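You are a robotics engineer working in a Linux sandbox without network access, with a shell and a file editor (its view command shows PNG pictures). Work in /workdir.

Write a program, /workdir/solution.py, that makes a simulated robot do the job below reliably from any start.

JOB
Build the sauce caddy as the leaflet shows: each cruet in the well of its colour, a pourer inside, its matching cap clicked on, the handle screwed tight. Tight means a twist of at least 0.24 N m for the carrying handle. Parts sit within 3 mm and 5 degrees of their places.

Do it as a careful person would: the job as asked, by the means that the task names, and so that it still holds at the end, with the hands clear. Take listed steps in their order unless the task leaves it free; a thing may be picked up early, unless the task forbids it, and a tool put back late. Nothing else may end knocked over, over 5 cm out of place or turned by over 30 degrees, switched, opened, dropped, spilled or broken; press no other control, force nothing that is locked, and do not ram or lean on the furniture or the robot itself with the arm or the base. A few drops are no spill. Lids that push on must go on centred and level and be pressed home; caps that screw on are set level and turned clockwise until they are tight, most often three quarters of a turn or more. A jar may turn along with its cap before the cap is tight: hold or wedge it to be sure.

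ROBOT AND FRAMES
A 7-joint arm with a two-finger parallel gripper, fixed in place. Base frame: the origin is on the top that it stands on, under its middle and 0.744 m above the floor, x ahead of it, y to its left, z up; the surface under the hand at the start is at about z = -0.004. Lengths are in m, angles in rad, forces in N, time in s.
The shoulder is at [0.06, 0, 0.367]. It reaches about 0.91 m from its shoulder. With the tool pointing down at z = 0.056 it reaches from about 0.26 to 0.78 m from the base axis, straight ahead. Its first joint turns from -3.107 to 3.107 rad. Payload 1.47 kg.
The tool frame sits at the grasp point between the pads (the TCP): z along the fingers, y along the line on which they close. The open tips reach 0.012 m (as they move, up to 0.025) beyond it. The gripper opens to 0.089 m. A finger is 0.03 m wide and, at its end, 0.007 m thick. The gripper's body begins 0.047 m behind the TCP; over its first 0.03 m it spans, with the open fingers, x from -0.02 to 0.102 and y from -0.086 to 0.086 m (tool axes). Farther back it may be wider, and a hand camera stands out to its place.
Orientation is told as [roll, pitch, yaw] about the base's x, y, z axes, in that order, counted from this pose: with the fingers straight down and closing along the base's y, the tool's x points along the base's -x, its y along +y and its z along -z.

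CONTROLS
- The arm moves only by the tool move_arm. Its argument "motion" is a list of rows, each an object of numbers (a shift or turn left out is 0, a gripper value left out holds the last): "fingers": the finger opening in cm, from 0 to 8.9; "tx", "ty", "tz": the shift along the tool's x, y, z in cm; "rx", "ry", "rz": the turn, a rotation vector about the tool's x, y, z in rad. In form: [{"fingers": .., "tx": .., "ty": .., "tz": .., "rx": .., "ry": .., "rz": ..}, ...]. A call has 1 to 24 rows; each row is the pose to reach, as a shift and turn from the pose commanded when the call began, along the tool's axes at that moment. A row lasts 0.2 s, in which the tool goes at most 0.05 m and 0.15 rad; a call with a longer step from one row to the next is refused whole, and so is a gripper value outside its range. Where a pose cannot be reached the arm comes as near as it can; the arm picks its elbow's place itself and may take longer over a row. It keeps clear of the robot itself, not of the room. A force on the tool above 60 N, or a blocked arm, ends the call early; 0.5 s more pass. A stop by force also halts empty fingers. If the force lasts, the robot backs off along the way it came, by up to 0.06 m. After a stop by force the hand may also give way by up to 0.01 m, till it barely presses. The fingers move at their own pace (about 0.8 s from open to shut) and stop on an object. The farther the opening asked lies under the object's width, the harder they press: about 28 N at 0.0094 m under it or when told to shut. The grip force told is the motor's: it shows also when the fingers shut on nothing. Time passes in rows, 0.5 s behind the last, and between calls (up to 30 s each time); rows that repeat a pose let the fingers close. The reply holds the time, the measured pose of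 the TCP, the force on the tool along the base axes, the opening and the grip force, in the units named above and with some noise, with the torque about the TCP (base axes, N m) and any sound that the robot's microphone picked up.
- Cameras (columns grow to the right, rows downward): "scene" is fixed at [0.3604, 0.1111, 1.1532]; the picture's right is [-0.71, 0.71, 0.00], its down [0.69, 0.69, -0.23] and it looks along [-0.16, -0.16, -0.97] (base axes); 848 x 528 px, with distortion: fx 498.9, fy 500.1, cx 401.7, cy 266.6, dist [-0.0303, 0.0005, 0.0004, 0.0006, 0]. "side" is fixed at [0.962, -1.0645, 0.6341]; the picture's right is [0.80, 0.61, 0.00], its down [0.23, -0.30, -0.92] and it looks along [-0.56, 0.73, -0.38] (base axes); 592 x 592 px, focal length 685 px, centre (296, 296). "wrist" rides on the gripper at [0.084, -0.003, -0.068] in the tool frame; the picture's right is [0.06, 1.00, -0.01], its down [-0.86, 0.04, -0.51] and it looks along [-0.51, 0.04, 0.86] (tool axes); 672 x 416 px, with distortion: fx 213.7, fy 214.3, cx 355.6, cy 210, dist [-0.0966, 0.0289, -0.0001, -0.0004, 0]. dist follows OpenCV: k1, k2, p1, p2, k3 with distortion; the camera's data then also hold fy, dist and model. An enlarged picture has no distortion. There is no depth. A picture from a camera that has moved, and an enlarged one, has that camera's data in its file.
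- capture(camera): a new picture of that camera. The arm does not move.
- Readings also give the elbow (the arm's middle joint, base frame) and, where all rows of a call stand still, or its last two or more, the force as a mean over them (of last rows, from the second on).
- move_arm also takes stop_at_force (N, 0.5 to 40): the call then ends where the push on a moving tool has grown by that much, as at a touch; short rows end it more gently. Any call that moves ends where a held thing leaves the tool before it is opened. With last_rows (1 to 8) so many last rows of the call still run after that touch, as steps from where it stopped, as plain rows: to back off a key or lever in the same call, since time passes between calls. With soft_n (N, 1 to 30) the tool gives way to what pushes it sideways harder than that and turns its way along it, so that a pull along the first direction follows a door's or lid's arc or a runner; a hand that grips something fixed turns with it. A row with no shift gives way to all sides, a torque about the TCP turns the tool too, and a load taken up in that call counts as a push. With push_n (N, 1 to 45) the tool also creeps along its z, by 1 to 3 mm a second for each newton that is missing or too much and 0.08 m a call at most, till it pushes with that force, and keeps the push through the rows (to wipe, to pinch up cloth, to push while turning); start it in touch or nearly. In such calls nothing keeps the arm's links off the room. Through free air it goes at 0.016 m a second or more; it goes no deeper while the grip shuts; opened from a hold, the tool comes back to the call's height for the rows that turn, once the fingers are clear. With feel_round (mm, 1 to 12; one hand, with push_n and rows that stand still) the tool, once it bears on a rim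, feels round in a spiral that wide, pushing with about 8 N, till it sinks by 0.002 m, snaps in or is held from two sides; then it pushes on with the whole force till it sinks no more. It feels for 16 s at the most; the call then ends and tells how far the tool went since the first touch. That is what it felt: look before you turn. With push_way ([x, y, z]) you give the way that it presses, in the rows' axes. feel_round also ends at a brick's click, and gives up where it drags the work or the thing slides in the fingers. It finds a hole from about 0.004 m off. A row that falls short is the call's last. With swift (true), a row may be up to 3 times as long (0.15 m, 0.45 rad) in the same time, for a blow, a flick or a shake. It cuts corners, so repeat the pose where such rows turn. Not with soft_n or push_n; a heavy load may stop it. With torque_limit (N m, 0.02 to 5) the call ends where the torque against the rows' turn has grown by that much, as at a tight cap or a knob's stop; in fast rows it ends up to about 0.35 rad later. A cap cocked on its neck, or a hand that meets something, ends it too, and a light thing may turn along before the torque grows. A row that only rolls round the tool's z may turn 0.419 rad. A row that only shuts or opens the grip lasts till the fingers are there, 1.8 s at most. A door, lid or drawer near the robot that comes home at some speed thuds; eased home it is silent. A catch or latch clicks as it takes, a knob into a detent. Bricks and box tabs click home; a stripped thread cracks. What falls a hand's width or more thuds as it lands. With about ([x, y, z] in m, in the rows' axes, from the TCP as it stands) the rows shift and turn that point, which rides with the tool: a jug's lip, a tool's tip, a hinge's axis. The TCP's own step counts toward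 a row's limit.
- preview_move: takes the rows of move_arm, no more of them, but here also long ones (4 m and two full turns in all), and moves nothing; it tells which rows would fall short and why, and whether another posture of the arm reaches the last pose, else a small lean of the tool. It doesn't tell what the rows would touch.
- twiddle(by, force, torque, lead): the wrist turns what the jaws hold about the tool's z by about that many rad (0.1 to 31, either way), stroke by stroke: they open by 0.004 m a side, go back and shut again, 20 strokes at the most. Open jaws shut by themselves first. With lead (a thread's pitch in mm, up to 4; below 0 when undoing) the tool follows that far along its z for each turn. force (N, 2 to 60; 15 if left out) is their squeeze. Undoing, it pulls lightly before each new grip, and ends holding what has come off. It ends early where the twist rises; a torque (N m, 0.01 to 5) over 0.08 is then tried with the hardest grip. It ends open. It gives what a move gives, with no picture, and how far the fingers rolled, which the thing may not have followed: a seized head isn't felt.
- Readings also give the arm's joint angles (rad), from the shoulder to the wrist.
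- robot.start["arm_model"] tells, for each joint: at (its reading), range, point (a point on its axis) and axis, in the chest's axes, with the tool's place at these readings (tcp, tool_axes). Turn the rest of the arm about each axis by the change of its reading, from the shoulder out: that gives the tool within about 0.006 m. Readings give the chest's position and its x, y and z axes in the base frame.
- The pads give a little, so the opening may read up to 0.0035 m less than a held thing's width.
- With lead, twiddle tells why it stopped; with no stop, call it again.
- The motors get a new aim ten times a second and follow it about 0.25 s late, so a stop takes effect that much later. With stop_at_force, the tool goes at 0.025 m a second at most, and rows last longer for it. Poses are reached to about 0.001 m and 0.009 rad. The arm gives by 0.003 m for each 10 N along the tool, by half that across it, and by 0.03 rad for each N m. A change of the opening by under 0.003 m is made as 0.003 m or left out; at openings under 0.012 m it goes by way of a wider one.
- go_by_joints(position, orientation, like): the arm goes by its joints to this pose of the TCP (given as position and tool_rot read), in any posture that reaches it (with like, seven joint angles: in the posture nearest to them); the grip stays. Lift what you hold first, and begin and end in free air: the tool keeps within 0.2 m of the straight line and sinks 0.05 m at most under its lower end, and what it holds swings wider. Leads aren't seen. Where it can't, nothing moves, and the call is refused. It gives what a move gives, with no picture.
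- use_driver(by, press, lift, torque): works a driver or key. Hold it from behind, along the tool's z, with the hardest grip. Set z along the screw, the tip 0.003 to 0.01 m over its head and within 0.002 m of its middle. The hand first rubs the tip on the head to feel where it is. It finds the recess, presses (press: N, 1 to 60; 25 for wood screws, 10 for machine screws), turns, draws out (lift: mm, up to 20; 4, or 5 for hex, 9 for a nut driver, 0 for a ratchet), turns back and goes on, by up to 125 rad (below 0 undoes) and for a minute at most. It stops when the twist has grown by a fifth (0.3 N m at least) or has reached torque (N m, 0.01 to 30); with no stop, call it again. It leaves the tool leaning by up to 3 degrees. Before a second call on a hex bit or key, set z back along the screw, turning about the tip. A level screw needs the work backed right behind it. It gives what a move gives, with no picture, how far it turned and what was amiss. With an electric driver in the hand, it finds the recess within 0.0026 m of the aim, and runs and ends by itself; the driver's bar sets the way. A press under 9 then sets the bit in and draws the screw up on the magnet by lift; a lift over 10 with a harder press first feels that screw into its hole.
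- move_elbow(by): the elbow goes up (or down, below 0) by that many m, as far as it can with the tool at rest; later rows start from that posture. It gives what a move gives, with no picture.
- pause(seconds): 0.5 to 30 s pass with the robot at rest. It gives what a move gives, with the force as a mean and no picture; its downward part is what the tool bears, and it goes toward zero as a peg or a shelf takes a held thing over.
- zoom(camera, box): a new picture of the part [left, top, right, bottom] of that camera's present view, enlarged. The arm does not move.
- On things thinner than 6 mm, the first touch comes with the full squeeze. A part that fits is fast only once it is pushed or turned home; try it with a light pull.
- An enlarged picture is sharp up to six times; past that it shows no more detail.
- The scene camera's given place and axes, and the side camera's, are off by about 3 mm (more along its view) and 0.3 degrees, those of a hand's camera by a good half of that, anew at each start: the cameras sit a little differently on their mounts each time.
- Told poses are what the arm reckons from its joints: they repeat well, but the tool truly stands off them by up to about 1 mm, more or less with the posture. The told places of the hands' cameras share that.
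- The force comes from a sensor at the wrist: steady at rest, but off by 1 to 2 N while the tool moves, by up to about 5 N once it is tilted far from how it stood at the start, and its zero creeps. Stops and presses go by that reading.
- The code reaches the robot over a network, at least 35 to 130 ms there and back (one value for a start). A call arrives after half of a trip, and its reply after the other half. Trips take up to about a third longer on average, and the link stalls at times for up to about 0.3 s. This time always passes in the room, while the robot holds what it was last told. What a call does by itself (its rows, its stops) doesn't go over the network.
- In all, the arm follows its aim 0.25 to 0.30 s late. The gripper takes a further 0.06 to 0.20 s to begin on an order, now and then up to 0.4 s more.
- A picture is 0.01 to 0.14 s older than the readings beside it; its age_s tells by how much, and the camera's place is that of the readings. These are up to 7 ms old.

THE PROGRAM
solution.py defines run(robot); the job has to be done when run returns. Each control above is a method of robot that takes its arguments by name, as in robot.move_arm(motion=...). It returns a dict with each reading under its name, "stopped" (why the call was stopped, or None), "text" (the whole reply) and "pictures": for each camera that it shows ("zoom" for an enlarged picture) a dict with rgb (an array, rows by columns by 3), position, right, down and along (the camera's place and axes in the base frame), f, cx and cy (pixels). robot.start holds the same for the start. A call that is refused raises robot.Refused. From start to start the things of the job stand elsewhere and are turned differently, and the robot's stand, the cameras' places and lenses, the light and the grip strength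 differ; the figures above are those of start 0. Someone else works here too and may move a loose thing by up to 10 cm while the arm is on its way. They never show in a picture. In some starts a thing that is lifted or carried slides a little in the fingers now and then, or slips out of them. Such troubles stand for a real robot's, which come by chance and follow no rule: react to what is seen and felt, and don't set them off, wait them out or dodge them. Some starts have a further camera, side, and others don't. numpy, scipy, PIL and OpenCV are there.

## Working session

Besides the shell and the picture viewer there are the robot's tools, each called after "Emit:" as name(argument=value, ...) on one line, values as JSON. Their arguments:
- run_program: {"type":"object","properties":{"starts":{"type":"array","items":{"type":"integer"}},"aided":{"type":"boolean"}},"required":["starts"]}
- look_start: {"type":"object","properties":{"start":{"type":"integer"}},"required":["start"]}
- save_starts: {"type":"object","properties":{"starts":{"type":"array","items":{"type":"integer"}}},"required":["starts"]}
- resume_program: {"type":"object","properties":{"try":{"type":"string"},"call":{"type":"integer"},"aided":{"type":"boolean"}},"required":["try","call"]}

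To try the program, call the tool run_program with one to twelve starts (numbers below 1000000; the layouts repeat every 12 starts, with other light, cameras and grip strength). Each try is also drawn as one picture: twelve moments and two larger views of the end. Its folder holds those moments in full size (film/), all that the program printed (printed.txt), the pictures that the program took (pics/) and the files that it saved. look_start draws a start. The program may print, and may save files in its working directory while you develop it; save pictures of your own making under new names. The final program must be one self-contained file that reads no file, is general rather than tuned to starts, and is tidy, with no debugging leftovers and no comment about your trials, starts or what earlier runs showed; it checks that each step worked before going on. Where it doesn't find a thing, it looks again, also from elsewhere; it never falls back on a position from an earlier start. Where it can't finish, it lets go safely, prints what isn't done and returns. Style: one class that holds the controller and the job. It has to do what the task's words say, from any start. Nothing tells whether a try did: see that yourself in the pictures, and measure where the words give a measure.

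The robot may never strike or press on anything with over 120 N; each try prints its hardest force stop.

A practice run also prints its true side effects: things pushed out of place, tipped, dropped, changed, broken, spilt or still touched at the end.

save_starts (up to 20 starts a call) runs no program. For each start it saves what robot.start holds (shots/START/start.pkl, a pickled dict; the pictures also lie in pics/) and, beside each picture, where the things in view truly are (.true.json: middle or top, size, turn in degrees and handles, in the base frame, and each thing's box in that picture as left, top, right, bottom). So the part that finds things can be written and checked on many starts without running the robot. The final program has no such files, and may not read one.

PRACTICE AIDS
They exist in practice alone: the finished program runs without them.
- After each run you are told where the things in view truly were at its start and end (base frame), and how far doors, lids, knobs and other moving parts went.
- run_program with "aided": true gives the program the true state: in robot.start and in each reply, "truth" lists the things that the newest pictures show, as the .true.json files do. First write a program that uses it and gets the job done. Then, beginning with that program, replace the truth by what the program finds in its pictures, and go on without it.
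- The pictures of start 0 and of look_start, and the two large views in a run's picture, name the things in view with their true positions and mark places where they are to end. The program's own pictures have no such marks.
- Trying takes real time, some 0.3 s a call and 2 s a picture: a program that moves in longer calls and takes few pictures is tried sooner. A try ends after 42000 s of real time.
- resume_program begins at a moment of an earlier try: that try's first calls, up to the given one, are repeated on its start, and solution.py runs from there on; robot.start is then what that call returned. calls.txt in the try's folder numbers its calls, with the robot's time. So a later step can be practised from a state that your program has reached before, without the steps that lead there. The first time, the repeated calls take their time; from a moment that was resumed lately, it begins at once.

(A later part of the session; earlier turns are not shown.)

```bash
cd /workdir && cat src/30_vision.py | tail -n +251; cat src/40_survey.py
```

```text
        pivot = self.apply(start, points.mean(0))

        def moved(values):
            return self.frame(pivot + values[:3], values[3:]) @ self.frame(-pivot) @ start

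        spin = 0.1 if len(SHAPES[part.kind]) > 1 or abs(start[2, 2]) < 0.9 else 0.0
        values = None
        for reach in (0.0015, 0.001, 0.001, 0.0006, 0.0006):
            values = self.solve([self.match_edges(view, found.pose, points, ways, reach)],
                                lambda x, _: self.project(view, self.apply(moved(x), points)),
                                np.array([level, level, rise, tilt, tilt, spin]) + 1e-6, values)
            found.pose = moved(values)
        found.match = self.match_edges(view, found.pose, points, ways, 0.0007)
        found.score = float(found.match.weights.mean())
        return found

    def fit_mount(self, pose, sightings):
        """The wrist camera's true seat, the kit's size and the base's pose, from several fits of the base."""

        def draw(values, match):
            camera = self.camera(match.view) @ self.frame(values[7:10], values[10:])
            placed = pose @ self.frame(values[:3], values[3:6])
            return self.project(match.view, self.apply(placed, match.points * (1 + values[6])), camera)

        values = self.solve([sighting.match for sighting in sightings], draw,
                            [0.01] * 3 + [0.002, 0.002, 0.05, 0.03] + [0.002] * 3 + [0.004] * 3)
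        self.mount_fix = self.mount_fix @ self.frame(values[7:10], values[10:])
        self.scale *= 1 + values[6]
        return pose @ self.frame(values[:3], [0, 0, values[5]])

    # ------------------------------------------------------------------ finding parts

    def resting(self, kind, place, yaw=0.0, tilt=0.0):
        """The pose of a part that rests on the table with the middle of its axis over a place."""
        wall = np.vstack([solid["wall"] for solid in SHAPES[kind]]) * self.scale * 1e-3
        pose = self.frame(turn=yaw * UP) @ self.frame(turn=(0, tilt, 0))
        pose[:2, 3] = place[:2] - pose[:2, 2] * wall[:, 1].max() / 2
        pose[2, 3] = self.table + (wall[:, 0] * np.sin(tilt) - wall[:, 1] * np.cos(tilt)).max()
        return pose

    def length(self, kind):
        return max(solid["wall"][-1][1] for solid in SHAPES[kind]) * self.scale * 1e-3

    def middle(self, part):
        return self.apply(part.pose, UP * self.length(part.kind) / 2)

    def ring_round(self, part, radius):
        """Points on the table round a part."""
        angle = np.linspace(0, 2 * np.pi, 24, endpoint=False)
        circle = np.column_stack([np.cos(angle), np.sin(angle), 0 * angle])
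        return [*self.middle(part)[:2], self.table] + radius * circle

    def unexplained(self, view, others):
        """A mask of the picture without the parts that are known."""
        mask = np.ones(view.rgb.shape[:2], np.uint8)
        for other in others:
            pixels = self.project(view, self.surface(other))
            if other.kind != "guard" and abs(pixels).max() < 1e4:
                cv2.fillConvexPoly(mask, cv2.convexHull(np.int32(pixels.round())), 0)
        return cv2.erode(mask, np.ones((5, 5)))

    def likely_poses(self, view, kind, rest, around, radius, count, others=()):
        """The best places for a resting part, by matching its edges in the picture laid flat."""
        tilt, level = np.radians(rest[0]), self.table + rest[1] * self.scale * 1e-3
        lens, unit = self.camera(view)[:3, 3], self.scale * 1e-3
        ticks = np.linspace(-radius, radius, 60)
        area = np.column_stack([np.reshape(np.meshgrid(ticks, ticks), (2, -1)).T + around[:2], np.full(3600, level)])
        area = area[self.in_sight(view, area)]
        if len(area) < 9:
            return []
        centre = area.mean(0)
        cell = np.clip(1 / self.pixels_per_metre(view, centre), 0.001, 0.002)
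        xs, ys = (np.arange(area[:, k].min() - 0.05, area[:, k].max() + 0.05, cell) for k in (0, 1))
        pixels = self.project(view, np.dstack([*np.meshgrid(xs, ys), np.full((len(ys), len(xs)), level)]))
        field = self.edge_field(self.slopes(self.sample(view.rgb, pixels)), view.grain)
        field *= ((pixels > 1) & (pixels < view.size - 2)).all(-1, keepdims=True)
        field *= self.sample(self.unexplained(view, others), pixels)[..., None]
        lying = 0 < rest[0] < 180
        field = cv2.GaussianBlur(field, (0, 0), 1.2 if lying or len(SHAPES[kind]) > 1 else 0.6)
        yaws = (np.arange(0, 2 * np.pi, 0.1) if lying else
                np.arange(0, FIFTH, 0.04) if len(SHAPES[kind]) > 1 else np.zeros(1))
        best, best_yaw = np.zeros((2, *field.shape[:2]))
        for yaw in yaws:
            points, ways = self.all_edges(SimpleNamespace(kind=kind, pose=self.resting(kind, centre, yaw, tilt)), lens)
            keep = abs(points[:, 2] - level) < (0.7 * rest[1] if lying else 2) * unit
            if not keep.any():
                return []
            a, b = (lens[:2] + (p - lens)[:, :2] * (level - lens[2]) / (p[:, 2:] - lens[2])
                    for p in (points[keep], points[keep] + 1e-4 * ways[keep]))
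            twice = 2 * np.arctan2(*(b - a).T[::-1])
            cells = np.round((a - centre[:2]) / cell).astype(int)
            half = abs(cells).max()
            response = 0
            for channel, wave in enumerate((-np.cos(twice), -np.sin(twice))):
                kernel = np.zeros((2 * half + 1, 2 * half + 1), np.float32)
                np.add.at(kernel, (cells[:, 1] + half, cells[:, 0] + half), wave / len(wave))
                response = response + cv2.filter2D(field[..., channel], -1, kernel, borderType=cv2.BORDER_CONSTANT)
            best_yaw[response > best] = yaw
            best = np.maximum(best, response)
        best *= np.hypot(*np.meshgrid(xs - around[0], ys - around[1])) < radius
        rows, columns = np.nonzero((best == ndimage.maximum_filter(best, int(0.016 / cell))) & (best > 0.03))
        return [self.resting(kind, np.array([xs[columns[k]], ys[rows[k]]]), best_yaw[rows[k], columns[k]], tilt)
                for k in np.argsort(-best[rows, columns])[:count]]

    @staticmethod
    def tint(rgb):
        return np.log(np.float32(rgb) + 20) @ np.array([[1, 0.5, 1 / 3], [-1, 0.5, 1 / 3], [0, -1, 1 / 3]], np.float32)

    def paint(self, view, part, well=None):
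        """A part's colour (or that of a well's ring) against the table, as in PAINTS."""
        unit = self.scale * 1e-3
        circles = ([(24.8, 26), (26.3, 23), (21.8, 22)] if part.kind == "base" else
                   [(21, 40), (21, 25), (17, 53.6), (14, 57.3)] if part.kind == "cruet" else
                   [(16, 12), (16, 20), (16, 27), (14, 33)])
        angle = np.linspace(0, 2 * np.pi, 36, endpoint=False)
        x, y = (0, 0) if well is None else WELLS[well]
        points = np.vstack([np.column_stack([x + r * np.cos(angle), y + r * np.sin(angle), z + 0 * angle])
                            for r, z in circles])
        eye = self.apply(np.linalg.inv(part.pose), self.camera(view)[:3, 3]) / unit
        world = self.apply(part.pose, points * unit)
        keep = ~self.hidden_by(part.kind, points, eye) & self.in_sight(view, world)
        if keep.sum() < 10:
            return np.full(3, np.nan)
        own = np.median(self.sample(view.rgb, self.project(view, world[keep])[None])[0], axis=0)
        beside = self.project(view, self.ring_round(part, (100 if part.kind == "base" else 45) * unit))
        return self.tint(own) - self.tint(np.median(self.sample(view.rgb, beside[None])[0], axis=0))

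    def appraise(self, views, seed, others):
        """A sighting as rated by all views that have it in sight, with its colours and how plain each edge point is."""
        fits = [self.fit(view, seed, 0.0025, others=others) for view in views
                if self.in_sight(view, self.middle(seed)[None])[0]]
        fits = sorted((fit for fit in fits if fit.shown > 0.5), key=lambda fit: -fit.score)
        wells = {"base": range(5), "cruet": [None], "cap": [None]}.get(seed.kind, [])
        paints = [[self.paint(fit.match.view, fit, well) for well in wells] for fit in fits[:3]]
        return SimpleNamespace(
            kind=seed.kind, pose=seed.pose, colour=None, seat=None, lost=False,
            paint=np.ma.filled(np.ma.median(np.ma.masked_invalid(paints), axis=0), 0) if wells and fits else None,
            score=np.average([0.4] + [fit.score for fit in fits[:3]], weights=[0.3] + [fit.shown for fit in fits[:3]]),
            weights=np.concatenate([[], *(fit.match.weights for fit in fits)]))

    def best_fit(self, view, part, starts, search, **options):
        """The best of the fits from several poses."""
        return max((self.fit(view, self.posed(part, start), search, **options) for start in starts), key=self.merit)

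    @staticmethod
    def merit(fit):
        return fit.score * fit.shown ** 0.5

    def fit_propped(self, seed, others):
        """Fits a resting part anew with one side raised, as when it has fallen onto something."""
        middle, view = self.middle(seed), seed.match.view
        ways = np.arctan2(*seed.pose[1::-1, 1]) + np.linspace(0, 2 * np.pi, 16 if seed.kind == "guard" else 2, False)
        poses = [self.frame(middle, (angle * np.cos(way), angle * np.sin(way), 0)) @ self.frame(-middle) @ seed.pose
                 for way in ways for angle in np.arange(0.1, 0.6, 0.08)]
        poses = [self.raised(pose, self.table - self.surface(self.posed(seed, pose))[:, 2].min()) for pose in poses]
        for search in (0.02, 0.008, 0.003):
            seed = self.best_fit(view, seed, poses, search, rise=0.002, tilt=0.05, others=others)
            poses = self.spun(seed, 0.1)
        return seed

    def sightings(self, views, kind, around, radius, count, others=(), upset=True):
        """Where the views show a part of a kind, best first; unless upset, it rests in its usual way."""
        guesses = [(view, SimpleNamespace(kind=kind, pose=pose))
                   for view in views for rest in RESTS[kind][:None if upset else 1]
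                   for pose in self.likely_poses(view, kind, rest, around, radius, count, others)]
        seeds = [self.best_fit(view, guess, self.spun(guess, 0.05 * (kind != "base")), 0.003, others=others)
                 for view, guess in guesses]
        seeds = sorted((seed for seed in seeds if seed.shown > 0.5 and seed.match), key=self.merit, reverse=True)
        if upset and kind in ("guard", "handle") and seeds and seeds[0].score < PLAIN[kind] + 0.17:
            flat = [seed for seed in seeds if kind == "guard" or abs(seed.pose[2, 2]) < 0.1]
            seeds += [self.fit_propped(seed, others) for seed in flat[:5]]
        found = []
        for seed in sorted(seeds, key=self.merit, reverse=True):
            if seed.score > min(PLAIN[kind] - 0.12, 0.38) and not any(
                    np.linalg.norm(self.middle(seed) - self.middle(other)) < 0.008
                    and seed.pose[:3, 2] @ other.pose[:3, 2] > 0.996 for other in found):
                found.append(self.appraise(views, seed, others))
        return sorted(found, key=lambda part: -part.score)
    # ------------------------------------------------------------------ taking stock

    def look_wide(self):
        """Two pictures that together cover the table on one side of the hand."""
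        camera = self.tool @ np.linalg.inv(self.first_view.tool) @ self.first_view.told
        return [self.look(self.apply(camera, (side, -0.19, 1)), 0.83) for side in (-0.42, 0.42)]

    def overview(self, position, twist):
        self.cruise(self.path(self.stance(self.tool), np.array([*position[:2], LOOKOUT_HEIGHT, twist, 0])))
        return self.look_wide()

    def find_base(self, position):
        """Finds the base, and roughly the kit's size, by looking round from over a place."""
        for twist in (0.0, 1.5, 2.9, -1.5):
            best = []
            for view in self.overview(position, twist):
                for self.scale in np.arange(0.88, 1.13, 0.04):
                    for pose in self.likely_poses(view, "base", RESTS["base"][0], position, 0.5, 1):
                        base = self.fit(view, SimpleNamespace(kind="base", pose=pose), 0.002, rise=0.01)
                        best.append((base.score * min(1, base.shown + 0.3), self.scale, base))
            merit, self.scale, base = max(best, key=lambda entry: entry[0], default=(0, 1.0, None))
            if merit > 0.5:
                return base
        raise RuntimeError("the base was not found")

    def measure_base(self):
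        """Views the base from all sides, which also tells the table's height and the camera's true seat."""
        position = self.tool[:3, 3]
        for _ in range(4):
            base = self.find_base(position)
            position, views = base.pose[:3, 3], []
            for distance, twist, lean in ((0.28, -1.2, 0), (0.16, -2.2, 0.3), (0.1, -1, 0), (0.13, 0, -0.4),
                                          (0.16, 1, 0), (0.1, 2.2, 0.3), (0.28, 1.5, 0)):
                pose = self.backed(self.tool_pose(position + 0.045 * UP, twist, lean), distance)
                self.cruise(self.path(self.stance(self.tool), self.stance(pose)))
                views.append(self.look(position + 0.02 * UP, 0.22))
                seen = self.fit(views[-1], base, 0.012, rise=0.01, tilt=0.01)
                if seen.score < PLAIN["base"]:
                    break
            else:
                for search in (0.012, 0.004, 0.002):
                    fits = [self.fit(view, base, search, rise=0.01, tilt=0.01) for view in views]
                    base.pose = self.fit_mount(base.pose, fits)
                fits = [self.fit(view, base, 0.002) for view in views]
                if max(np.linalg.norm((fit.pose - base.pose)[:3, 3]) for fit in fits) < 0.0015:
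                    self.table = base.pose[2, 3]
                    self.base = self.appraise(views, base, ())
                    self.parts, self.wells = [self.base], dict(zip(self.name_colours(self.base.paint), WELLS))
                    return
        raise RuntimeError("the base could not be measured")

    @staticmethod
    def name_colours(paints):
        """Gives each of five paints another of the five colours."""
        misfit = ((np.vstack(paints)[:, None] - [PAINTS[colour] for colour in COLOURS]) ** 2).sum(2)
        return [COLOURS[k] for k in linear_sum_assignment(misfit)[1]]

    def overlap(self, one, other):
        """Whether two parts would take up the same piece of the table."""
        one, other = (cv2.convexHull(self.surface(part)[:, :2].astype(np.float32) * 1e3) for part in (one, other))
        return cv2.intersectConvexConvex(one, other)[0] > 0.2 * min(map(cv2.contourArea, (one, other)))

    def find_parts(self):
        """Finds all loose parts and tells their colours apart."""
        views, middle = [], self.bearing(self.base.pose[:3, 3])
        for aside, twist in ((-0.65, 1.57), (-0.65, -1.57), (0, -1.57), (0, 1.57), (0.7, 1.57), (0.7, -1.57)):
            views += self.overview(SHOULDER + 0.38 * np.array([np.cos(middle + aside), np.sin(middle + aside)]), twist)
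        missing, seen = self.sort_out(views)
        self.map_bare_table(views)
        self.find_leaflet(views)
        views.clear()
        self.map_work_area()
        for kind in missing:
            part = SimpleNamespace(kind=kind, pose=self.base.pose, colour=None, seat=None, lost=True, paint=None)
            hints = [hint for hint in seen if hint.kind == kind and self.may_be(part, hint)]
            if not any(self.inspect(part, spot) for spot in self.promising_spots(hints)[:3]):
                self.search(part, nearby=False)
            self.parts.append(part)
            self.map_work_area()
        for kind in ("cruet", "cap"):
            five = [part for part in self.parts if part.kind == kind]
            for part, colour in zip(five, self.name_colours([part.paint for part in five])):
                part.colour = colour

    def sort_out(self, views):
        """Takes the best sightings that can all be true at once; gives the kinds still missing and all sightings."""
        missing = [kind for kind, _ in STEPS]
        seen = [part for kind in HANDLING for part in self.sightings(
            views, kind, self.base.pose[:3, 3], 0.7, missing.count(kind) + 2, upset=False)]
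        for part in sorted(seen, key=lambda part: -part.score - 0.1 * (part.kind in ("handle", "cruet"))):
            if part.kind in missing and part.score > PLAIN[part.kind] and not any(
                    self.overlap(part, other) for other in self.parts):
                self.parts.append(part)
                missing.remove(part.kind)
        return missing, seen

    def on_leaflet(self, places, across, up):
        """Points on the leaflet at shares of its width and height.

        A place tells how far its foot and its two sides are from the base's middle, and in which direction it stands.
        """
        foot, right, left, way = places.T[..., None]
        rise = up * (left - right) * LEAFLET_HEIGHT
        spots = (foot + rise * np.cos(LEAFLET_SLOPE) + 1j * (right + across * (left - right))) * np.exp(1j * way)
        return np.dstack([spots.real, spots.imag, rise * np.sin(LEAFLET_SLOPE)]) + self.base.pose[:3, 3]

    def rate_leaflets(self, views, places, margin):
        """For each place, how much lighter and yellower it is just inside the leaflet's lower half than outside."""
        shares = np.linspace(0.04, 0.96, 12)
        outline = np.array([[*shares, *np.repeat([0, 1], 12)], [*np.zeros(12), *np.tile(shares / 2, 2)]]) - 0.5
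        rims = np.array([self.on_leaflet(places, *(0.5 + outline * size)) for size in (1 - margin, 1 + margin)])
        merits = np.zeros(len(places))
        for view in views:
            pixels, tint = self.project(view, rims), self.tint(cv2.blur(view.rgb, (3, 3)))
            _, yellower, lighter = (self.sample(tint, pixels[0]) - self.sample(tint, pixels[1])).T
            contrast = np.clip(lighter + 4 * yellower, 0, 0.4) * (lighter > -0.05)
            merits += ((contrast.T - 0.1) * ((pixels > 0) & (pixels < view.size)).all((0, 3))).sum(1)
        return merits

    def find_leaflet(self, views):
        """Finds the leaflet's stand, which the hand could topple, and keeps points on its face and its sides."""
        foot, aside, way = np.mgrid[0.1:0.4:0.015, -0.2:0.2:0.025, 0:2 * np.pi:0.08].reshape(3, -1)
        places = np.column_stack([foot, aside - 0.21, aside + 0.21, way])
        places = places[np.argsort(self.rate_leaflets(views, places, 0.09))[-6:]]
        feet = np.mgrid[-0.02:0.02:0.001, 0:1, 0:1, -0.08:0.08:0.005].reshape(4, -1).T
        widths = np.mgrid[0:1, -0.09:0.09:0.003, -0.09:0.09:0.003, 0:1].reshape(4, -1).T
        for place, (changes, margin) in itertools.product(places, ((feet, 0.02), (widths, 0.015), (feet, 0.012))):
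            place += changes[self.rate_leaflets(views, place + changes, margin).argmax()]
        merits = self.rate_leaflets(views, places, 0.03)
        self.log("LEAFLET", places[merits.argmax()], np.diff(places[merits.argmax()])[1], merits.max())
        if merits.max() > 15:
            face = self.on_leaflet(places, *np.mgrid[0:1:32j, 0:1:24j].reshape(2, -1))[merits.argmax()]
            sides = np.r_[face[:24], face[-24:]]
            self.leaflet = np.vstack([face, *np.linspace(sides, sides * [1, 1, 0] + self.table * UP, 8)])

    def map_work_area(self):
        """Notes the area over which the kit lies, and where in it the hand has room."""
        points = np.vstack([SHOULDER] + [self.surface(part)[:, :2] for part in self.parts])
        self.work_area = ConvexHull(points).equations
        places = np.array([SHOULDER + radius * np.array([np.cos(angle), np.sin(angle)])
                           for radius in np.arange(0.31, 0.53, 0.035) for angle in np.arange(-2, 2, 0.035 / radius)])
        beyond = self.beyond_work_area(places)
        self.roomy_places = places[beyond <= max(-0.05, np.sort(beyond)[15])]

    def map_bare_table(self, views):
        """Keeps of some views only what in them looks like the table round the parts."""
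        tints = (self.tint(cv2.blur(view.rgb, (5, 5))) for view in views)
        if not self.overviews:
            beside = np.vstack([self.ring_round(part, 0.1 if part is self.base else 0.04) for part in self.parts])
            self.table_tints = np.vstack([self.tint(self.sample(
                cv2.blur(view.rgb, (5, 5)), self.project(view, beside)[None])[0][self.in_sight(view, beside)])
                for view in views])
        usual = np.median(self.table_tints, axis=0)
        spread = np.maximum(5 * np.median(abs(self.table_tints - usual), axis=0), [0.04, 0.06, 0.2])
        for view, tint in zip(views, tints):
            bare = np.uint8(cv2.blur(np.float32((abs(tint - usual) < spread).all(2)), (15, 15)) > 0.8)
            camera = {key: value for key, value in vars(view).items() if key not in ("rgb", "slopes", "field")}
            self.overviews.append(SimpleNamespace(**camera, bare=bare))
```

```bash
cd /workdir && head -290 src/50_job.py
```

```text
    # ------------------------------------------------------------------ keeping track of parts

    @staticmethod
    def by_ends(grip):
        return abs(grip[1, 2]) > 0.5

    def width(self, kind, grip=FINGERS_DOWN):
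        """How far apart a part holds the fingers."""
        return self.length(kind) if self.by_ends(grip) else HANDLING[kind].width * self.scale * 1e-3

    def opening(self, kind, grip):
        return min(self.width(kind, grip) + 0.018, WIDEST)

    def look_at(self, part):
        return self.look(self.middle(part), 0.22 if part is self.base else HANDLING[part.kind].span)

    def note_pose(self, part, pose):
        """Takes over a measured pose; what sits on the base goes with it."""
        part.pose, part.lost = pose, False
        for rider in self.parts:
            if rider.seat is not None:
                rider.pose = self.base.pose @ rider.seat

    def spun(self, part, most):
        """A part's pose and, where it would look different, its poses turned by up to most about the vertical."""
        if len(SHAPES[part.kind]) == 1 and abs(part.pose[2, 2]) > 0.9:
            return [part.pose]
        middle = self.middle(part)
        return [self.frame(middle, turn * UP) @ self.frame(-middle) @ part.pose
                for turn in np.linspace(-most, most, 2 * round(most / 0.05) + 1)]

    def confirm(self, part, search=0.012):
        """Measures a part where it should be; if it isn't there, it counts as lost."""
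        view = self.look_at(part)
        if part is self.base:
            part.pose[2, 3] = self.table
        for most in (0.05, 0.45):
            seen = self.best_fit(view, part, self.spun(part, most), search, others=self.others(part),
                                 rise=0.001, tilt=0.02 * (abs(part.pose[2, 2]) < 0.999))
            if seen.score > PLAIN[part.kind] + 0.1:
                break
        if seen.score < PLAIN[part.kind] - (0.1 if part is self.base else 0.02):
            part.lost = True
            raise InterruptedError(f"the {part.kind} is not where it was")
        self.note_pose(part, seen.pose)

    @staticmethod
    def posed(part, pose):
        return SimpleNamespace(**{**vars(part), "pose": pose})

    def others(self, part):
        """The parts in known places, apart from one and what rides on it."""
        return [other for other in self.parts
                if other is not part and not other.lost and (part is not self.base or other.seat is None)]

    def may_be(self, part, seen):
        """Whether a sighting can be the part: of its colour, and not where another one of its size is."""
        if part.kind == "guard" or part.kind == "handle" and abs(seen.pose[2, 2]) < 0.9:
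            return np.linalg.norm((self.middle(seen) - self.base.pose[:3, 3])[:2]) > 0.09
        loose = [other for other in self.others(part) if other.seat is None and other is not self.held]
        if any(self.overlap(seen, other) for other in loose if other.kind != "guard"):
            return False
        return part.paint is None or seen.paint is None or part is min(
            [part] + [other for other in self.parts if other.kind == part.kind and other.seat is None],
            key=lambda other: np.linalg.norm((other.paint - seen.paint) * [1, 1, 0.4]) * (0.5 if other.lost else 1))

    def visit(self, viewpoint, opening=None):
        """Goes to a pose that can be done without, and tells whether the hand got there."""
        try:
            self.travel(viewpoint, opening)
        except InterruptedError as upset:
            self.recover(upset)
            return False
        return True

    def inspect(self, part, place):
        """Looks at a place closely from several sides, and tells whether the part is there, in whatever pose."""
        place, views, others = np.r_[place[:2], self.table + self.length(part.kind) / 2], [], self.others(part)
        for twists in np.array_split(TWISTS * (-1 if self.stance(self.tool)[3] > 0 else 1), 4):
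            poses = [self.backed(self.tool_pose(place, twist, lean), back) for twist in twists[2:-2]
                     for lean in (0, -0.3, 0.3) for back in (0.1, 0.14, 0.2)]
            cost = self.awkwardness(poses, self.gap, part, self.raised) + [10 * pose[2, 3] for pose in poses]
            best = self.best_pose(poses, np.where(cost < 15, cost, np.inf), self.raised, 0.0)
            if best is not None and self.visit(poses[best]):
                views.append(self.look(place, HANDLING[part.kind].span + 0.03))
        seen = self.sightings(views, part.kind, place, 0.035, 2, others)
        for view, tilt in itertools.product(views, [np.radians(tilt) for tilt, _ in RESTS[part.kind] if tilt % 180]):
            starts = [self.resting(part.kind, place, yaw, tilt) for yaw in np.arange(0, 2 * np.pi, 0.2)]
            seen.append(self.appraise(views, self.best_fit(view, part, starts, 0.012, others=others), others))
        for other in sorted(seen, key=lambda other: -other.score)[:5]:
            if abs(other.pose[2, 2]) < 0.1:
                about = self.frame(self.middle(other), np.pi * UP) @ self.frame(-self.middle(other))
                seen.append(self.appraise(views, self.posed(other, about @ other.pose), others))
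        seen = [other for other in seen if other.score > PLAIN[part.kind] + 0.03 and self.may_be(part, other)]
        if seen:
            chance = 0.55 * max(other.weights.mean() for other in seen)
            best = max(seen, key=lambda other: (other.weights - chance).sum())
            self.note_pose(part, best.pose)
            part.paint = best.paint if part.paint is None else part.paint
        return bool(seen)

    def promising_spots(self, hints, near=None):
        """The places of the sightings that are worth a close look, those in the work area first."""
        spots = np.reshape([self.middle(hint) for hint in hints], (-1, 3))
        merits = np.array([np.average([hint.score, 0.35], weights=[len(hint.weights), 40]) - PLAIN[hint.kind]
                           for hint in hints]) - (np.linalg.norm(spots[:, :2] - SHOULDER, axis=1) < 0.12)
        if near is not None:
            merits -= 0.15 * np.linalg.norm(spots - near, axis=1)
        beyond = np.maximum(self.beyond_work_area(spots), 0)
        return [spots[k] for k in np.argsort(beyond - merits) if merits[k] - 0.5 * beyond[k] > -0.17]

    def review(self, views, around):
        """Counts those loose parts round a place as lost that the views should show and don't."""
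        for part in self.others(self.base):
            if part is not self.held and np.linalg.norm(self.middle(part) - around) < 0.25:
                fits = [self.fit(view, part, 0.01, others=self.others(part)) for view in views]
                part.lost = max((fit.score for fit in fits if fit.shown > 0.6), default=1) < PLAIN[part.kind] - 0.1

    def search(self, part, nearby=True):
        """Looks for a lost part, first round its last place and then all over the table."""
        around, places = np.r_[self.middle(part)[:2], self.table + 0.02], self.roomy_places
        bearings, radii = self.bearing(places.T), np.linalg.norm(places - SHOULDER, axis=1)
        outposts = places[[(bearings + radii).argmax(), (radii - bearings).argmax(), radii.argmax()]]
        stations = [(self.roomy_place(around), 0.2), (self.roomy_place(around), 0.45)] * nearby + [
            (place, 0.9) for place in sorted(outposts, key=lambda place: np.linalg.norm(place - self.tool[:2, 3]))]
        inspected = []
        for place, radius in stations:
            views = []
            for twist in np.array([2.4, 0.8, -0.8, -2.4]) * (1 if self.stance(self.tool)[3] > 0 else -1):
                self.visit(self.tool_pose([*place, min(0.2 + radius / 5, 0.33)], twist), None if self.held else WIDEST)
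                views += [self.look(around, 0.3)] if radius < 0.3 else self.look_wide()
            self.map_bare_table(views)
            self.review(views if radius < 0.3 else [], around)
            hints = self.sightings(views, part.kind, around, radius, 6, self.others(part))
            hints, tries = [hint for hint in hints if self.may_be(part, hint)], len(inspected) + 3
            views.clear()
            if part is self.base and hints and hints[0].score > PLAIN["base"]:
                misfits = [np.linalg.norm(np.roll(hints[0].paint, -k, axis=0) - part.paint) for k in range(5)]
                self.note_pose(part, hints[0].pose @ self.frame(turn=np.argmin(misfits) * FIFTH * UP))
                return
            for spot in [] if part is self.base else self.promising_spots(hints, around if nearby else None):
                if len(inspected) < tries and all(np.linalg.norm((spot - other)[:2]) > 0.025 for other in inspected):
                    inspected.append(spot)
                    if self.inspect(part, spot):
                        return
        raise RuntimeError(f"the {part.kind} was not found")

    # ------------------------------------------------------------------ picking up

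    def grips(self, part):
        """Tool poses in which the fingers can close on a part, grouped by how it then sits in the hand."""
        spec, unit, axis = HANDLING[part.kind], self.scale * 1e-3, part.pose[:3, 2]
        point, middle = self.apply(part.pose, spec.grip * unit * UP), self.middle(part)
        lowest = self.surface(part)[:, 2].min() + 0.0025
        along = self.bearing(point) - np.arctan2(axis[1], axis[0])
        if part.kind == "guard" and axis[2] < 0.998:
            hub = self.apply(part.pose, (spec.tips * unit + self.tip_reach(self.width("guard"))) * UP)
            return [[self.tool_pose(hub, along + turn, -np.cos(turn) * np.arccos(axis[2]))] for turn in (0, np.pi)]
        if axis[2] > 0.9:
            lowest = part.pose[2, 3] + spec.tips * unit
            leans = (0,) if part.kind == "guard" else (0, 0.2, -0.2, 0.4, -0.4, 0.6)
            ways = [(point, TWISTS, lean, 0.009 * np.clip(2 * lean, -1, 1)) for lean in leans]
        elif axis[2] < -0.9:
            ways = [(middle, TWISTS, 0.95, 0.007), (middle, TWISTS, -0.45, -0.002)]
        else:
            across = self.bearing(middle) - np.arctan2(axis[1], axis[0]) + np.array([-0.5, 0.5]) * np.pi
            ways = [(point, [along + turn], lean, aside) for turn, aside in ((0, 0.004), (np.pi, -0.004))
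                    for lean in (-0.45, -0.35, -0.2, -0.1, 0, 0.2, 0.45, 0.8)]
            if self.length(part.kind) < WIDEST - 0.005:
                ways += [(middle, across, lean, aside) for lean in (-0.4, 0, 0.3, 0.6) for aside in (0, 0.008, -0.008)]
        groups = []
        for spot, twists, lean, aside in ways:
            poses = [self.tool_pose(spot, twist, lean) for twist in twists]
            depth = min(0.014, (spot[2] - lowest - 0.015 * abs(np.sin(lean)) + aside * np.sin(lean)) / np.cos(lean))
            reach = self.tip_reach(self.width(part.kind, np.linalg.inv(poses[0]) @ part.pose))
            if depth > 0.002:
                groups.append([pose @ self.frame((aside, 0, depth - reach)) for pose in poses])
        return groups

    def onward_cost(self, part, grip, seat):
        """What it takes to get a part from a grip to its seat, if need be by way of the table."""
        return min(self.seatings(part, grip, seat)[1].min(), DETOUR + 8 * self.setting_lean(part, grip)[1]
                   + 2 * abs(self.upright_lean(grip)))

    def pickings(self, part, resting, seat):
        """The tool poses that grip a part in a resting pose, and what each costs until it is in its seat."""
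        groups, costs = self.grips(self.posed(part, resting)), []
        for poses in groups:
            grip = np.linalg.inv(poses[0]) @ resting
            costs.append(self.awkwardness(poses, self.opening(part.kind, grip), part, self.backed))
            if np.isfinite(costs[-1].min()):
                costs[-1] += self.onward_cost(part, grip, seat)
        return sum(groups, []), np.concatenate(costs)

    def pick(self, part, seat):
        """Takes a part up in a grip that suits its seat, looking at it twice on the way."""
        poses, cost = self.pickings(part, part.pose, seat)
        best = self.best_pose(poses, cost, self.backed, 0.1)
        if best is None:
            raise RuntimeError(f"the {part.kind} is out of reach")
        grip = np.linalg.inv(poses[best]) @ part.pose
        opening = self.opening(part.kind, grip)
        clear = self.tip_reach(opening) - self.surface(self.posed(part, grip))[:, 2].min()
        self.travel(self.backed(poses[best], 0.1), opening)
        self.confirm(part)
        self.go(self.backed(part.pose @ np.linalg.inv(grip), clear + 0.015), 0.02, opening, stop_at_force=6)
        self.confirm(part, 0.004)
        self.go(part.pose @ np.linalg.inv(grip), 0.01, stop_at_force=6)
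        self.grasp(part, self.width(part.kind, grip))
        self.held, self.grip, self.offers = part, np.linalg.inv(self.tool) @ part.pose, 0
        self.grip[1, 3] = grip[1, 3]
        self.go(self.raised(self.tool, 0.02), 0.01)
        self.go(self.backed(self.tool, 0.04), 0.02)
        self.check_grip(self.look_at(part))

    def grasp(self, part, width):
        self.set_fingers(width - 0.01)
        if abs(self.gap + 0.001 - width) > 0.005:
            self.set_fingers(max(self.gap, width) + 0.015)
            raise InterruptedError(f"the fingers missed the {part.kind}")

    def check_grip(self, view):
        """Measures how the part sits between the fingers, where it may have slid or, less likely, swung."""
        part = self.held
        pad = self.apply(part.pose, HANDLING[part.kind].grip * self.scale * 1e-3 * UP)
        slides = np.array([self.frame(by * part.pose[:3, 2]) for by in np.arange(-0.016, 0.012, 0.0005)])
        tilt = 0.03 if part.kind in ("handle", "guard", "cruet") else 0.002

        def fit(pose, shifts=slides):
            return self.fit(view, self.posed(part, pose), 0.002, 0.002, tilt, trials=shifts @ pose, level=0.0005)

        start = max(self.spun(part, 0.3 * (part.kind == "guard")), key=lambda pose: fit(pose).score)
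        swings = np.arange(-0.3, 0.31, 0.03)
        fits = [fit(self.frame(pad, swing * self.tool[:3, 1]) @ self.frame(-pad) @ start) for swing in swings]
        fits.append(fit(start, np.eye(4)[None]))
        handicaps = np.r_[np.minimum(0.15, 0.02 * abs(swings) / tilt), -0.02]
        seen = fits[np.argmax([other.score for other in fits] - handicaps)]
        self.log("GRIP", view, part.kind, seen.score, (seen.pose - part.pose)[:3, 3] * 1e3, self.upright_lean(np.linalg.inv(self.tool) @ seen.pose) - self.upright_lean(self.grip))
        if seen.score > PLAIN[part.kind] - 0.08:
            part.pose, self.grip = seen.pose, np.linalg.inv(self.tool) @ seen.pose

    def let_go(self, spare):
        self.held = None
        self.ease_off()
        self.set_fingers(self.gap + spare)

    # ------------------------------------------------------------------ putting down

    def upright_lean(self, grip):
        """The tool's lean at which a part in this grip is upright."""
        return np.pi if self.by_ends(grip) else np.arctan2(grip[0, 2], -grip[2, 2])

    def holding_at(self, grip, foot, twist, lean=None):
        """The tool pose that has a gripped part's foot at a point; without a lean the part is upright."""
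        pose = self.tool_pose(foot, twist, self.upright_lean(grip) if lean is None else lean)
        return self.frame(foot - (pose @ grip)[:3, 3]) @ pose

    def setting_lean(self, part, grip):
        """The lean at which to set a part on the table, and the tilt at which it will rest: 0 if it can stand."""
        if self.by_ends(grip):
            return 0.0, np.pi / 2
        slack = 0.0 if part.kind in ("handle", "guard") else 0.28
        upright, tilt = self.upright_lean(grip), 0.0
        if not -0.45 - slack < upright < 1.25 + slack / 2:
            tilt = np.radians(min((tilt for tilt, _ in RESTS[part.kind] if tilt), default=0))
        level = upright - np.sign(upright) * tilt
        if level + slack < -0.45:
            return -0.35, abs(upright + 0.35)
        return np.clip(np.clip(level, -0.35, 0.8), level - slack, level + slack), tilt

    def set_down(self, seat=None):
        """Sets the held part on a free piece of the table, from where it can be taken in a grip that suits a seat."""
        part = self.held
        lean, tilt = self.setting_lean(part, self.grip)
        spots = np.column_stack([self.roomy_places, np.full(len(self.roomy_places), self.table)])
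        room = np.linalg.norm(self.obstacles(part)[:, :2] - spots[:, None, :2], axis=2).min(1)
        room *= self.seen_free(spots[:, None] + (CORNERS - 0.5) * [0.03, 0.03, 0]).mean(1)
        roomiest, twists = np.argsort(-room)[:6 if tilt else 12], TWISTS[::6 if tilt else 2]
        options = list(itertools.product(spots[roomiest], twists))
        needed = np.linalg.norm(self.surface(part) - self.middle(part), axis=1).max() + 0.008

        def touching(spot, twist):
            pose = self.holding_at(self.grip, spot, twist, lean)
            points = self.surface(self.posed(part, pose @ self.grip))
            fingers = self.apply(pose, self.corners(self.finger_boxes(self.gap)))
            return self.frame(spot - [*points[:, :2].mean(0), min(*points[:, 2], *fingers[:, 2] - 0.002)]) @ pose

        def settled(pose):
            return self.resting(part.kind, self.middle(self.posed(part, pose)), np.arctan2(*pose[1::-1, 2]), tilt)
```

```bash
cd /workdir && tail -n +291 src/50_job.py; cat dev/trace.py
```

```text
        poses = [touching(*option) for option in options]
        cost = self.awkwardness(poses, self.gap + 0.025, part, self.raised)
        cost += np.repeat(1000 * np.maximum(needed - room[roomiest], 0), len(twists))
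        if tilt and seat is not None:
            cost += [min(50, self.pickings(part, settled(pose @ self.grip), seat)[1].min()) for pose in poses]
        best = self.best_pose(poses, cost, self.raised, 0.06)
        if best is None:
            raise RuntimeError(f"there is no room to set the {part.kind} down")
        self.travel(self.raised(poses[best], 0.06))
        self.check_grip(self.look_at(part))
        self.go(self.raised(touching(*options[best]), 0.015), 0.02, stop_at_force=6)
        self.move(self.raised(self.tool, -0.022), 0.002, stop_at_force=4)
        self.let_go(0.025)
        part.pose, part.lost = settled(part.pose), True
        self.go(self.raised(self.tool, 0.06), 0.02)

    def seat_of(self, kind, colour):
        """Where a part belongs, in the frame of the caddy's base."""
        return self.frame(np.array([*self.wells.get(colour, (0, 0)), HANDLING[kind].seat]) * self.scale * 1e-3)

    def guard_skew(self, pose):
        turn = self.base.pose[:3, :3].T @ pose[:3, :3]
        return self.wrap(np.arctan2(turn[1, 0], turn[0, 0]), FIFTH)

    def seatings(self, part, grip, seat):
        """The tool poses that have a gripped part in its seat, and what speaks against each."""
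        foot, twists = (self.base.pose @ seat)[:3, 3], TWISTS
        if part.kind == "guard":
            twists = self.guard_skew(self.holding_at(grip, foot, 0) @ grip) + FIFTH * np.arange(-2, 3)
        poses = [self.holding_at(grip, foot, twist) for twist in twists]
        if not -0.55 < self.upright_lean(grip) < (1.3 if part.kind == "handle" else 0.75):
            return poses, np.full(len(poses), np.inf)
        return poses, self.awkwardness(poses, self.width(part.kind) + HANDLING[part.kind].spare, part, self.raised)

    def aim(self, seat):
        """Measures the caddy and the grip from just over a seat, and gives the tool pose that seats the part."""
        part = self.held
        self.confirm(self.base)
        foot = (self.base.pose @ seat)[:3, 3]
        twist = self.stance(self.frame(foot - self.tool[:3, 3]) @ self.tool)[3]
        below = [other for other in self.parts if other.kind in ("cruet", "pourer") and other.seat is not None
                 and np.linalg.norm((other.seat - seat)[:2, 3]) < 0.005]
        view = self.look((self.middle(part) + foot) / 2, 0.1) if below else self.look_at(part)
        self.check_grip(view)
        if below:
            seen = self.fit(view, max(below, key=lambda other: other.seat[2, 3]), 0.002, others=self.parts)
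            if seen.score > PLAIN[seen.kind]:
                foot[:2] = seen.pose[:2, 3]
        if part.kind == "guard":
            twist += self.guard_skew(self.holding_at(self.grip, foot, twist) @ self.grip)
        return self.holding_at(self.grip, foot, twist)

    def insert(self, seat, may_detour):
        """Lowers the held part into its seat and tells whether it did; from a poor grip it only sets it down."""
        part, unit = self.held, self.scale * 1e-3
        spec = HANDLING[part.kind]
        hover = max(spec.entry + 25, 120 - spec.seat) * unit
        poses, cost = self.seatings(part, self.grip, seat)
        cost += [0.05 * abs(self.stance(pose) - self.stance(self.tool))[3] for pose in poses]
        cost[cost > (DETOUR + 2 if may_detour else GRAZING)] = np.inf
        best = self.best_pose(poses, cost, self.raised, hover) if self.offers < 3 else None
        if best is None:
            self.set_down(seat)
            self.inspect(part, self.middle(part))
            return False
        self.travel(self.raised(poses[best], hover))
        pose = self.aim(seat)
        self.go(self.raised(pose, hover - 0.008), 0.01)
        self.go(self.raised(pose, (spec.entry + 4) * unit), 0.02, stop_at_force=6)
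        self.offers += 1
        for force in (5, 8):
            self.move(self.raised(pose, -0.008), 0.003, stop_at_force=force)
            self.log("SHORT", part.kind, (self.tool - pose)[:3, 3] * 1e3)
            if self.tool[2, 3] - pose[2, 3] < -0.0065:
                raise InterruptedError(f"the {part.kind} met no seat")
            if self.tool[2, 3] - pose[2, 3] < min(spec.guided, 9) * unit:
                return True
        if self.tool[2, 3] - pose[2, 3] > spec.guided * unit:
            self.feel_in(pose, part.kind in ("cap", "pourer"))
            self.log("FELT", part.kind, (self.tool - pose)[:3, 3] * 1e3)
        if self.tool[2, 3] - pose[2, 3] > spec.guided * unit and not self.snapped:
            raise InterruptedError(f"the {part.kind} did not go in")
        return True

    def feel_in(self, pose, on_cruet):
        """Feels round for the way in; a cruet leans along with that, so it is stood straight again."""
        self.follow([self.tool] * 3, push_n=10, feel_round=2 if on_cruet else 4, push_way=(-self.tool[2, :3]).tolist())
        back = (pose - self.tool)[:3, 3] * [1, 1, 0]
        if on_cruet and np.linalg.norm(back) > 0.0022:
            self.follow([self.frame(share * back) @ self.tool for share in (0.3, 0.6, 0.9)])

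    def sight_in_seat(self, part, seat):
        """The best fit of a part in or a little over its seat."""
        self.confirm(self.base)
        seated, others = self.posed(part, self.base.pose @ seat), self.others(part)
        lifts = np.array([self.frame(by * UP) for by in np.arange(-0.002, 0.016, 0.0007)])
        view = self.look_at(seated)
        return max((self.fit(view, self.posed(part, start), 0.0015, rise=0.002, tilt=0.02, level=0.001,
                             others=others, trials=trials)
                    for start in self.spun(seated, 0.04) for trials in (start[None], None, lifts @ start)),
                   key=lambda fit: fit.score)

    def check_seated(self, part, seat):
        """Makes sure by eye that a part sits in its seat; the handle stands proud of it until it is screwed down."""
        seen, pose = self.sight_in_seat(part, seat), self.base.pose @ seat
        self.log("SEATED", part.kind, seen.score, (seen.pose - pose)[:3, 3] * 1e3, np.arccos(seen.pose[2, 2]))
        proud = 0.011 if part.kind == "handle" and part.seat is None else 0.004
        part.pose, part.lost = seen.pose, seen.score < PLAIN[part.kind] - 0.1
        if part.lost:
            raise InterruptedError(f"the {part.kind} is not in its seat")
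        if seen.pose[2, 3] - pose[2, 3] > proud or seen.pose[2, 2] < np.cos(0.12):
            raise InterruptedError(f"the {part.kind} sits proud or askew")
        if part.kind == "cap" and not self.snapped:
            raise InterruptedError("the cap did not click")
        part.pose, part.seat = pose, seat

    # ------------------------------------------------------------------ fastening

    def screw_tight(self, handle):
        """Turns the handle down its post, stroke by stroke, until it is tight."""
        width, pushes = self.width("handle"), itertools.cycle((9, 9, 16, 3))
        height = (HANDLING["handle"].tips + 4) * self.scale * 1e-3 + self.tip_reach(width)
        self.travel(self.tool_pose(handle.pose[:3, 3] + (height + 0.05) * UP, WOUND_BACK), width + 0.02)
        for _ in range(20):
            self.confirm(self.base)
            pose = self.tool_pose(handle.pose[:3, 3] + height * UP, self.stance(self.tool)[3])
            self.go(self.raised(pose, 0.035), 0.02, stop_at_force=8)
            self.go(pose, 0.02, stop_at_force=8)
            self.grasp(handle, width)
            tight = not self.roll(STROKE, 0.066, push_n=3, torque_limit=0.1) and self.tighten(next(pushes))
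            self.let_go(0.02)
            self.go(self.raised(self.tool, 0.05), 0.02)
            if tight:
                self.check_seated(handle, handle.seat)
                return
            self.roll(FACET * round((WOUND_BACK - self.joints[6]) / FACET))
            self.keep_posture()
        raise RuntimeError("the handle did not get tight")

    def tighten(self, push):
        """Pins the caddy to the table by its handle, turns on slowly and tells whether the twist came up."""
        twists, lowest = [0.0, 0.0], self.tool[2, 3] - 0.008
        while len(twists) < 42 and self.joints[6] < 3.0 and self.tool[2, 3] > lowest:
            self.press(push)
            self.roll(0.025)
            twists.append(self.reply["moment"][2])
            if np.median(twists[-3:]) > 1.5 * TIGHT:
                return True
            if len(twists) > 16 and max(twists[-14:]) < 0.5 * TIGHT:
                break
        return sum(twist > 1.2 * TIGHT for twist in twists) >= 4

    def click_on(self, top):
        """Presses on a cap's top with the shut fingertips."""
        twist, lean = self.stance(self.tool)[3:]
        aside = np.clip(0.1 * lean, -0.012, 0.012)
        pose = self.tool_pose(top, twist, lean) @ self.frame((aside, 0, -self.tip_reach(0)))
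        self.go(self.raised(self.tool, 0.04), 0.02)
        self.set_fingers(0.0)
        self.go(self.raised(pose, 0.012), 0.02)
        self.move(self.raised(pose, -0.008), 0.003, stop_at_force=4)
        self.press(50)
        self.ease_off()

    # ------------------------------------------------------------------ the job

    def install(self, kind, colour):
        """Does one step of the leaflet; after an upset it backs off, looks for what is lost and tries again."""
        seat = self.seat_of(kind, colour)
        part = min((part for part in self.parts if part.kind == kind and part.seat is None
                    and part.colour in (None, colour)),
                   key=lambda part: np.linalg.norm((part.pose - self.base.pose)[:2, 3]))
        self.tried, self.snapped = [], False
        for attempt in range(16):
            try:
                fell_on_seat = part.lost and np.linalg.norm((part.pose - self.base.pose @ seat)[:2, 3]) < 0.02
                if fell_on_seat and not self.base.lost and self.sight_in_seat(part, seat).score > PLAIN[kind]:
                    self.check_seated(part, seat)
                while lost := [other for other in (self.base, part, *self.parts) if other.lost]:
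                    self.search(lost[0])
                if part.seat is None and not self.put_in(part, seat, attempt % 4 < 3):
                    continue
                if kind == "handle":
                    self.screw_tight(part)
                return
            except InterruptedError as upset:
                self.recover(upset)
        raise RuntimeError(f"the {kind} could not be put in")

    def put_in(self, part, seat, may_detour):
        """Brings a part to its seat and tells whether it got there, rather than only to a better spot."""
        if not self.held:
            self.pick(part, seat)
        if not self.insert(seat, may_detour):
            return False
        put = part.pose
        if part.kind == "cap":
            self.press(46)
        self.let_go(HANDLING[part.kind].spare)
        part.pose = put
        if part.kind == "cap" and not self.snapped:
            self.click_on(self.apply(put, self.length("cap") * UP))
        if self.stance(self.tool)[4] > 0.8:
            self.go(self.backed(self.tool, 0.04), 0.02)
        self.go(self.raised(self.tool, max(0.06, self.table + 0.16 - self.tool[2, 3])), 0.02)
        self.check_seated(part, seat)
        return True

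    def recover(self, upset):
        print(f"Trying again: {upset}.")
        self.back_off()
        if self.knocks > 2:
            raise RuntimeError("the arm keeps meeting something") from upset

    def back_off(self):
        """Lifts the hand clear of the work."""
        try:
            self.move(self.raised(self.tool, np.clip(self.table + 0.24 - self.tool[2, 3], 0, 0.07)), 0.02)
        except InterruptedError as upset:
            print(f"While backing off, {upset}.")

    def give_up(self):
        """Leaves what the hand holds on the table, or else on whatever is under it."""
        try:
            if self.held:
                self.back_off()
                self.set_down()
        except self.troubles:
            if self.held:
                self.held = None
                self.move(self.raised(self.tool, self.table + 0.03 - self.tool[2, 3]), 0.01, stop_at_force=4)
                self.let_go(0.02)

    def build(self):
        to_do = list(STEPS)
        try:
            self.get_ready()
            self.measure_base()
            self.find_parts()
            while to_do:
                self.install(*to_do[0])
                to_do.pop(0)
            print("The caddy is built.")
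        except self.troubles as trouble:
            self.give_up()
            print(f"Stopped: {trouble}. Not done:", ", ".join(f"{colour or 'the'} {kind}" for kind, colour in to_do))
        self.back_off()


def run(robot):
    CaddyBuilder(robot).build()


# ---- dev tracing
import time as _time, pickle as _pickle, traceback as _tb
_LOG=open('log.txt','w'); _D=[0]; _N=[0,0]; _VIEWS=[]
def _f(x):
    if isinstance(x,SimpleNamespace):
        if hasattr(x,'kind'): return '%s/%s@%s'%(x.kind,getattr(x,'colour',''),np.round(x.pose[:3,3]*1e3,1).tolist())+('' if x.pose[2,2]>.999 else ' ax%s'%np.round(x.pose[:3,2],2).tolist())
        return 'view%s'%getattr(x,'n','')
    if isinstance(x,np.ndarray) and x.shape==(4,4): return 'P%s'%np.round(_B[0].stance(x),3).tolist()
    if isinstance(x,(np.ndarray,float,np.floating)): return str(np.round(x,4).tolist()) if np.size(x)<8 else 'arr'
    if isinstance(x,(list,tuple)): return '[%d]'%len(x) if len(x)>7 else '['+' '.join(map(_f,x))+']'
    if callable(x): return x.__name__
    return str(x).replace('\n',' | ')
def _log(*a): print('%6.1f #%d '%(_B[0].reply['time_s'],_N[0])+' '*_D[0]+' '.join(map(_f,a)),file=_LOG,flush=True)
CaddyBuilder.log=lambda s,*a:_log(*a)
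_B=[None]
def _wrap(name,enter):
    fn=getattr(CaddyBuilder,name,None)
    if fn is None: return
    def g(s,*a,**k):
        if enter: _log('>',name,*a)
        _D[0]+=1
        try: r=fn(s,*a,**k)
        finally: _D[0]-=1
        if r is not None or not enter: _log('<',name,r)
        return r
    setattr(CaddyBuilder,name,g)
for _n in 'install pick insert inspect search stand_up set_down find_base measure_base find_parts screw_tight tighten click_on back_off change_posture_ unwind take_out nudge give_up feel_in'.split(): _wrap(_n,True)
for _n in 'sort_out is_seated height_over_seat final_check'.split(): _wrap(_n,False)
_Q=[0]; _BEST=[]
def _quiet(name):
    fn=getattr(CaddyBuilder,name)
    def g(s,*a,**k):
        _Q[0]+=1
        try: r=fn(s,*a,**k)
        finally: _Q[0]-=1
        if name=='sightings': _log('sightings',a[1],' '.join('%.2f/%d%s%s'%(p.score,len(p.weights),np.round(s.middle(p)[:2]*1e3).astype(int).tolist(),'' if p.pose[2,2]>.9 else 't%dy%d'%(np.degrees(np.arccos(np.clip(p.pose[2,2],-1,1))),np.degrees(np.arctan2(p.pose[1,2],p.pose[0,2])))) for p in r[:8]))
        return r
    setattr(CaddyBuilder,name,g)
_quiet('sightings'); _quiet('find_base'); _quiet('check_grip'); _quiet('best_fit'); _quiet('review')
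_fit=CaddyBuilder.fit
def _fit2(s,view,part,*a,**k):
    r=_fit(s,view,part,*a,**k)
    _BEST.append((SimpleNamespace(n=view.n),_light(r,('match',)))); del _BEST[:-8]
    if not _Q[0]:
        _log('fit',view,part.kind,'held' if part is s.held else '','%.2f shown %.2f'%(r.score,r.shown),'d',np.round((r.pose-part.pose)[:3,3]*1e3,1),'rot',np.round(cv2.Rodrigues(r.pose[:3,:3]@part.pose[:3,:3].T)[0].ravel(),3))
        _VIEWS[view.n]['fits'].append((part.kind,part.pose.copy(),r.pose.copy(),r.score))
    return r
CaddyBuilder.fit=_fit2
_vo=CaddyBuilder.view_of
def _vo2(s,p):
    _B[0]=s; v=_vo(s,p); v.n=len(_VIEWS)
    _VIEWS.append(dict(p,rgb=cv2.imencode('.jpg',p['rgb'],[1,97,cv2.IMWRITE_JPEG_SAMPLING_FACTOR,cv2.IMWRITE_JPEG_SAMPLING_FACTOR_444])[1],tool=s.tool,gap=s.gap,call=_N[0],fits=[],fix=s.mount_fix,scale=s.scale,table=s.table,parts=[(q.kind,getattr(q,'colour',None),q.pose.copy(),q is s.held,getattr(q,'seat',None)) for q in s.parts]))
    return v
CaddyBuilder.view_of=_vo2
_KEYS={'stopped','text','time_s','position','tool_rot','contact_force','moment','grip_width','finger_force','joint angles','elbow','chest position','chest axes','pictures','truth','mean force',"joints allow a turn about the tool's z of"}
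class _Robot:
    def __init__(s,r): s.r=r; s.start=r.start; s.Refused=r.Refused; s.seen={}
    def __getattr__(s,name):
        def g(**k):
            _N[0]+=1
            r=getattr(s.r,name)(**k)
            opts={a:b for a,b in k.items() if a not in('motion','box','camera')}
            extra=[l for l in r['text'].split('\n') if l.split(':')[0] not in _KEYS]
            if name=='preview_move':
                if 'fall short: row' in r['text']: _log('preview',r['text'][r['text'].find('('):][:130])
            elif name!='zoom':
                b=_B[0]; T=b.frame(r['position'],Rotation.from_euler('xyz',r['tool_rot']).as_rotvec())@FINGERS_DOWN
                _log('.',name if name!='move_arm' else 'm%d'%len(k['motion']),opts if opts and name!='go_by_joints' else '',T,'g%.1f'%(r['grip_width']*1e3),'F',np.round(r['contact_force'],1),'Mz %.2f q '%r['moment'][2]+' '.join('%.1f'%q for q in r['joint angles'])+' ;','STOP' if r['stopped'] else '',re.sub('; the commanded pose now lies[^|]*| on the tool changed by as much as was asked','',' | '.join(extra))[:500])
            return r
        return g
_inst=CaddyBuilder.install; _SN={}
def _light(x,drop): return SimpleNamespace(**{k:v for k,v in vars(x).items() if k not in drop})
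def _inst2(s,*a):
    d={k:v for k,v in vars(s).items() if k not in('robot','troubles','base','overviews','reply')}
    d['parts']=[_light(p,('fits','match')) for p in s.parts]; d['first_view']=_light(s.first_view,('rgb','slopes','field'))
    _SN[_N[0]]=_pickle.dumps((a,d)); _SN['ov']=[_light(v,('rgb','slopes','field')) for v in s.overviews]
    return _inst(s,*a)
CaddyBuilder.install=_inst2
_print=print
def print(*a,**k):
    if 'file' not in k: _log('PRINT',*a)
    _print(*a,**k)
_bp=CaddyBuilder.best_pose
def _bp2(s,poses,cost,*a):
    r=_bp(s,poses,cost,*a); _log('POSE',None if r is None else poses[r],'cost',np.min(cost),None if r is None else cost[r]); return r
CaddyBuilder.best_pose=_bp2
_cf=CaddyBuilder.confirm
def _cf2(s,part,*a):
    old=part.pose.copy(); _Q[0]+=1; _BEST.clear()
    try: _cf(s,part,*a)
    finally:
        _Q[0]-=1
        if _BEST:
            v,r=max(_BEST,key=lambda e:e[1].score); _VIEWS[v.n]['fits'].append((part.kind,old,r.pose.copy(),r.score))
            _log('confirm',v,part.kind,'%.2f shown %.2f'%(r.score,r.shown),'d',np.round((r.pose-old)[:3,3]*1e3,1),'yaw %.3f'%cv2.Rodrigues(r.pose[:3,:3]@old[:3,:3].T)[0].ravel()[2])
CaddyBuilder.confirm=_cf2
_run=run
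def run(robot):
    t=_time.time(); c=_time.process_time()
    try: _run(_Robot(robot))
    except Exception: _log('CRASH',_tb.format_exc()); print(_tb.format_exc()[-120:])
    import resource; _log('END real %.0f cpu %.0f MB %d'%(_time.time()-t,_time.process_time()-c,resource.getrusage(0).ru_maxrss/1e3))
    _pickle.dump(_SN,open('states.pkl','wb'))
    _pickle.dump(_VIEWS,open('views.pkl','wb'))
```

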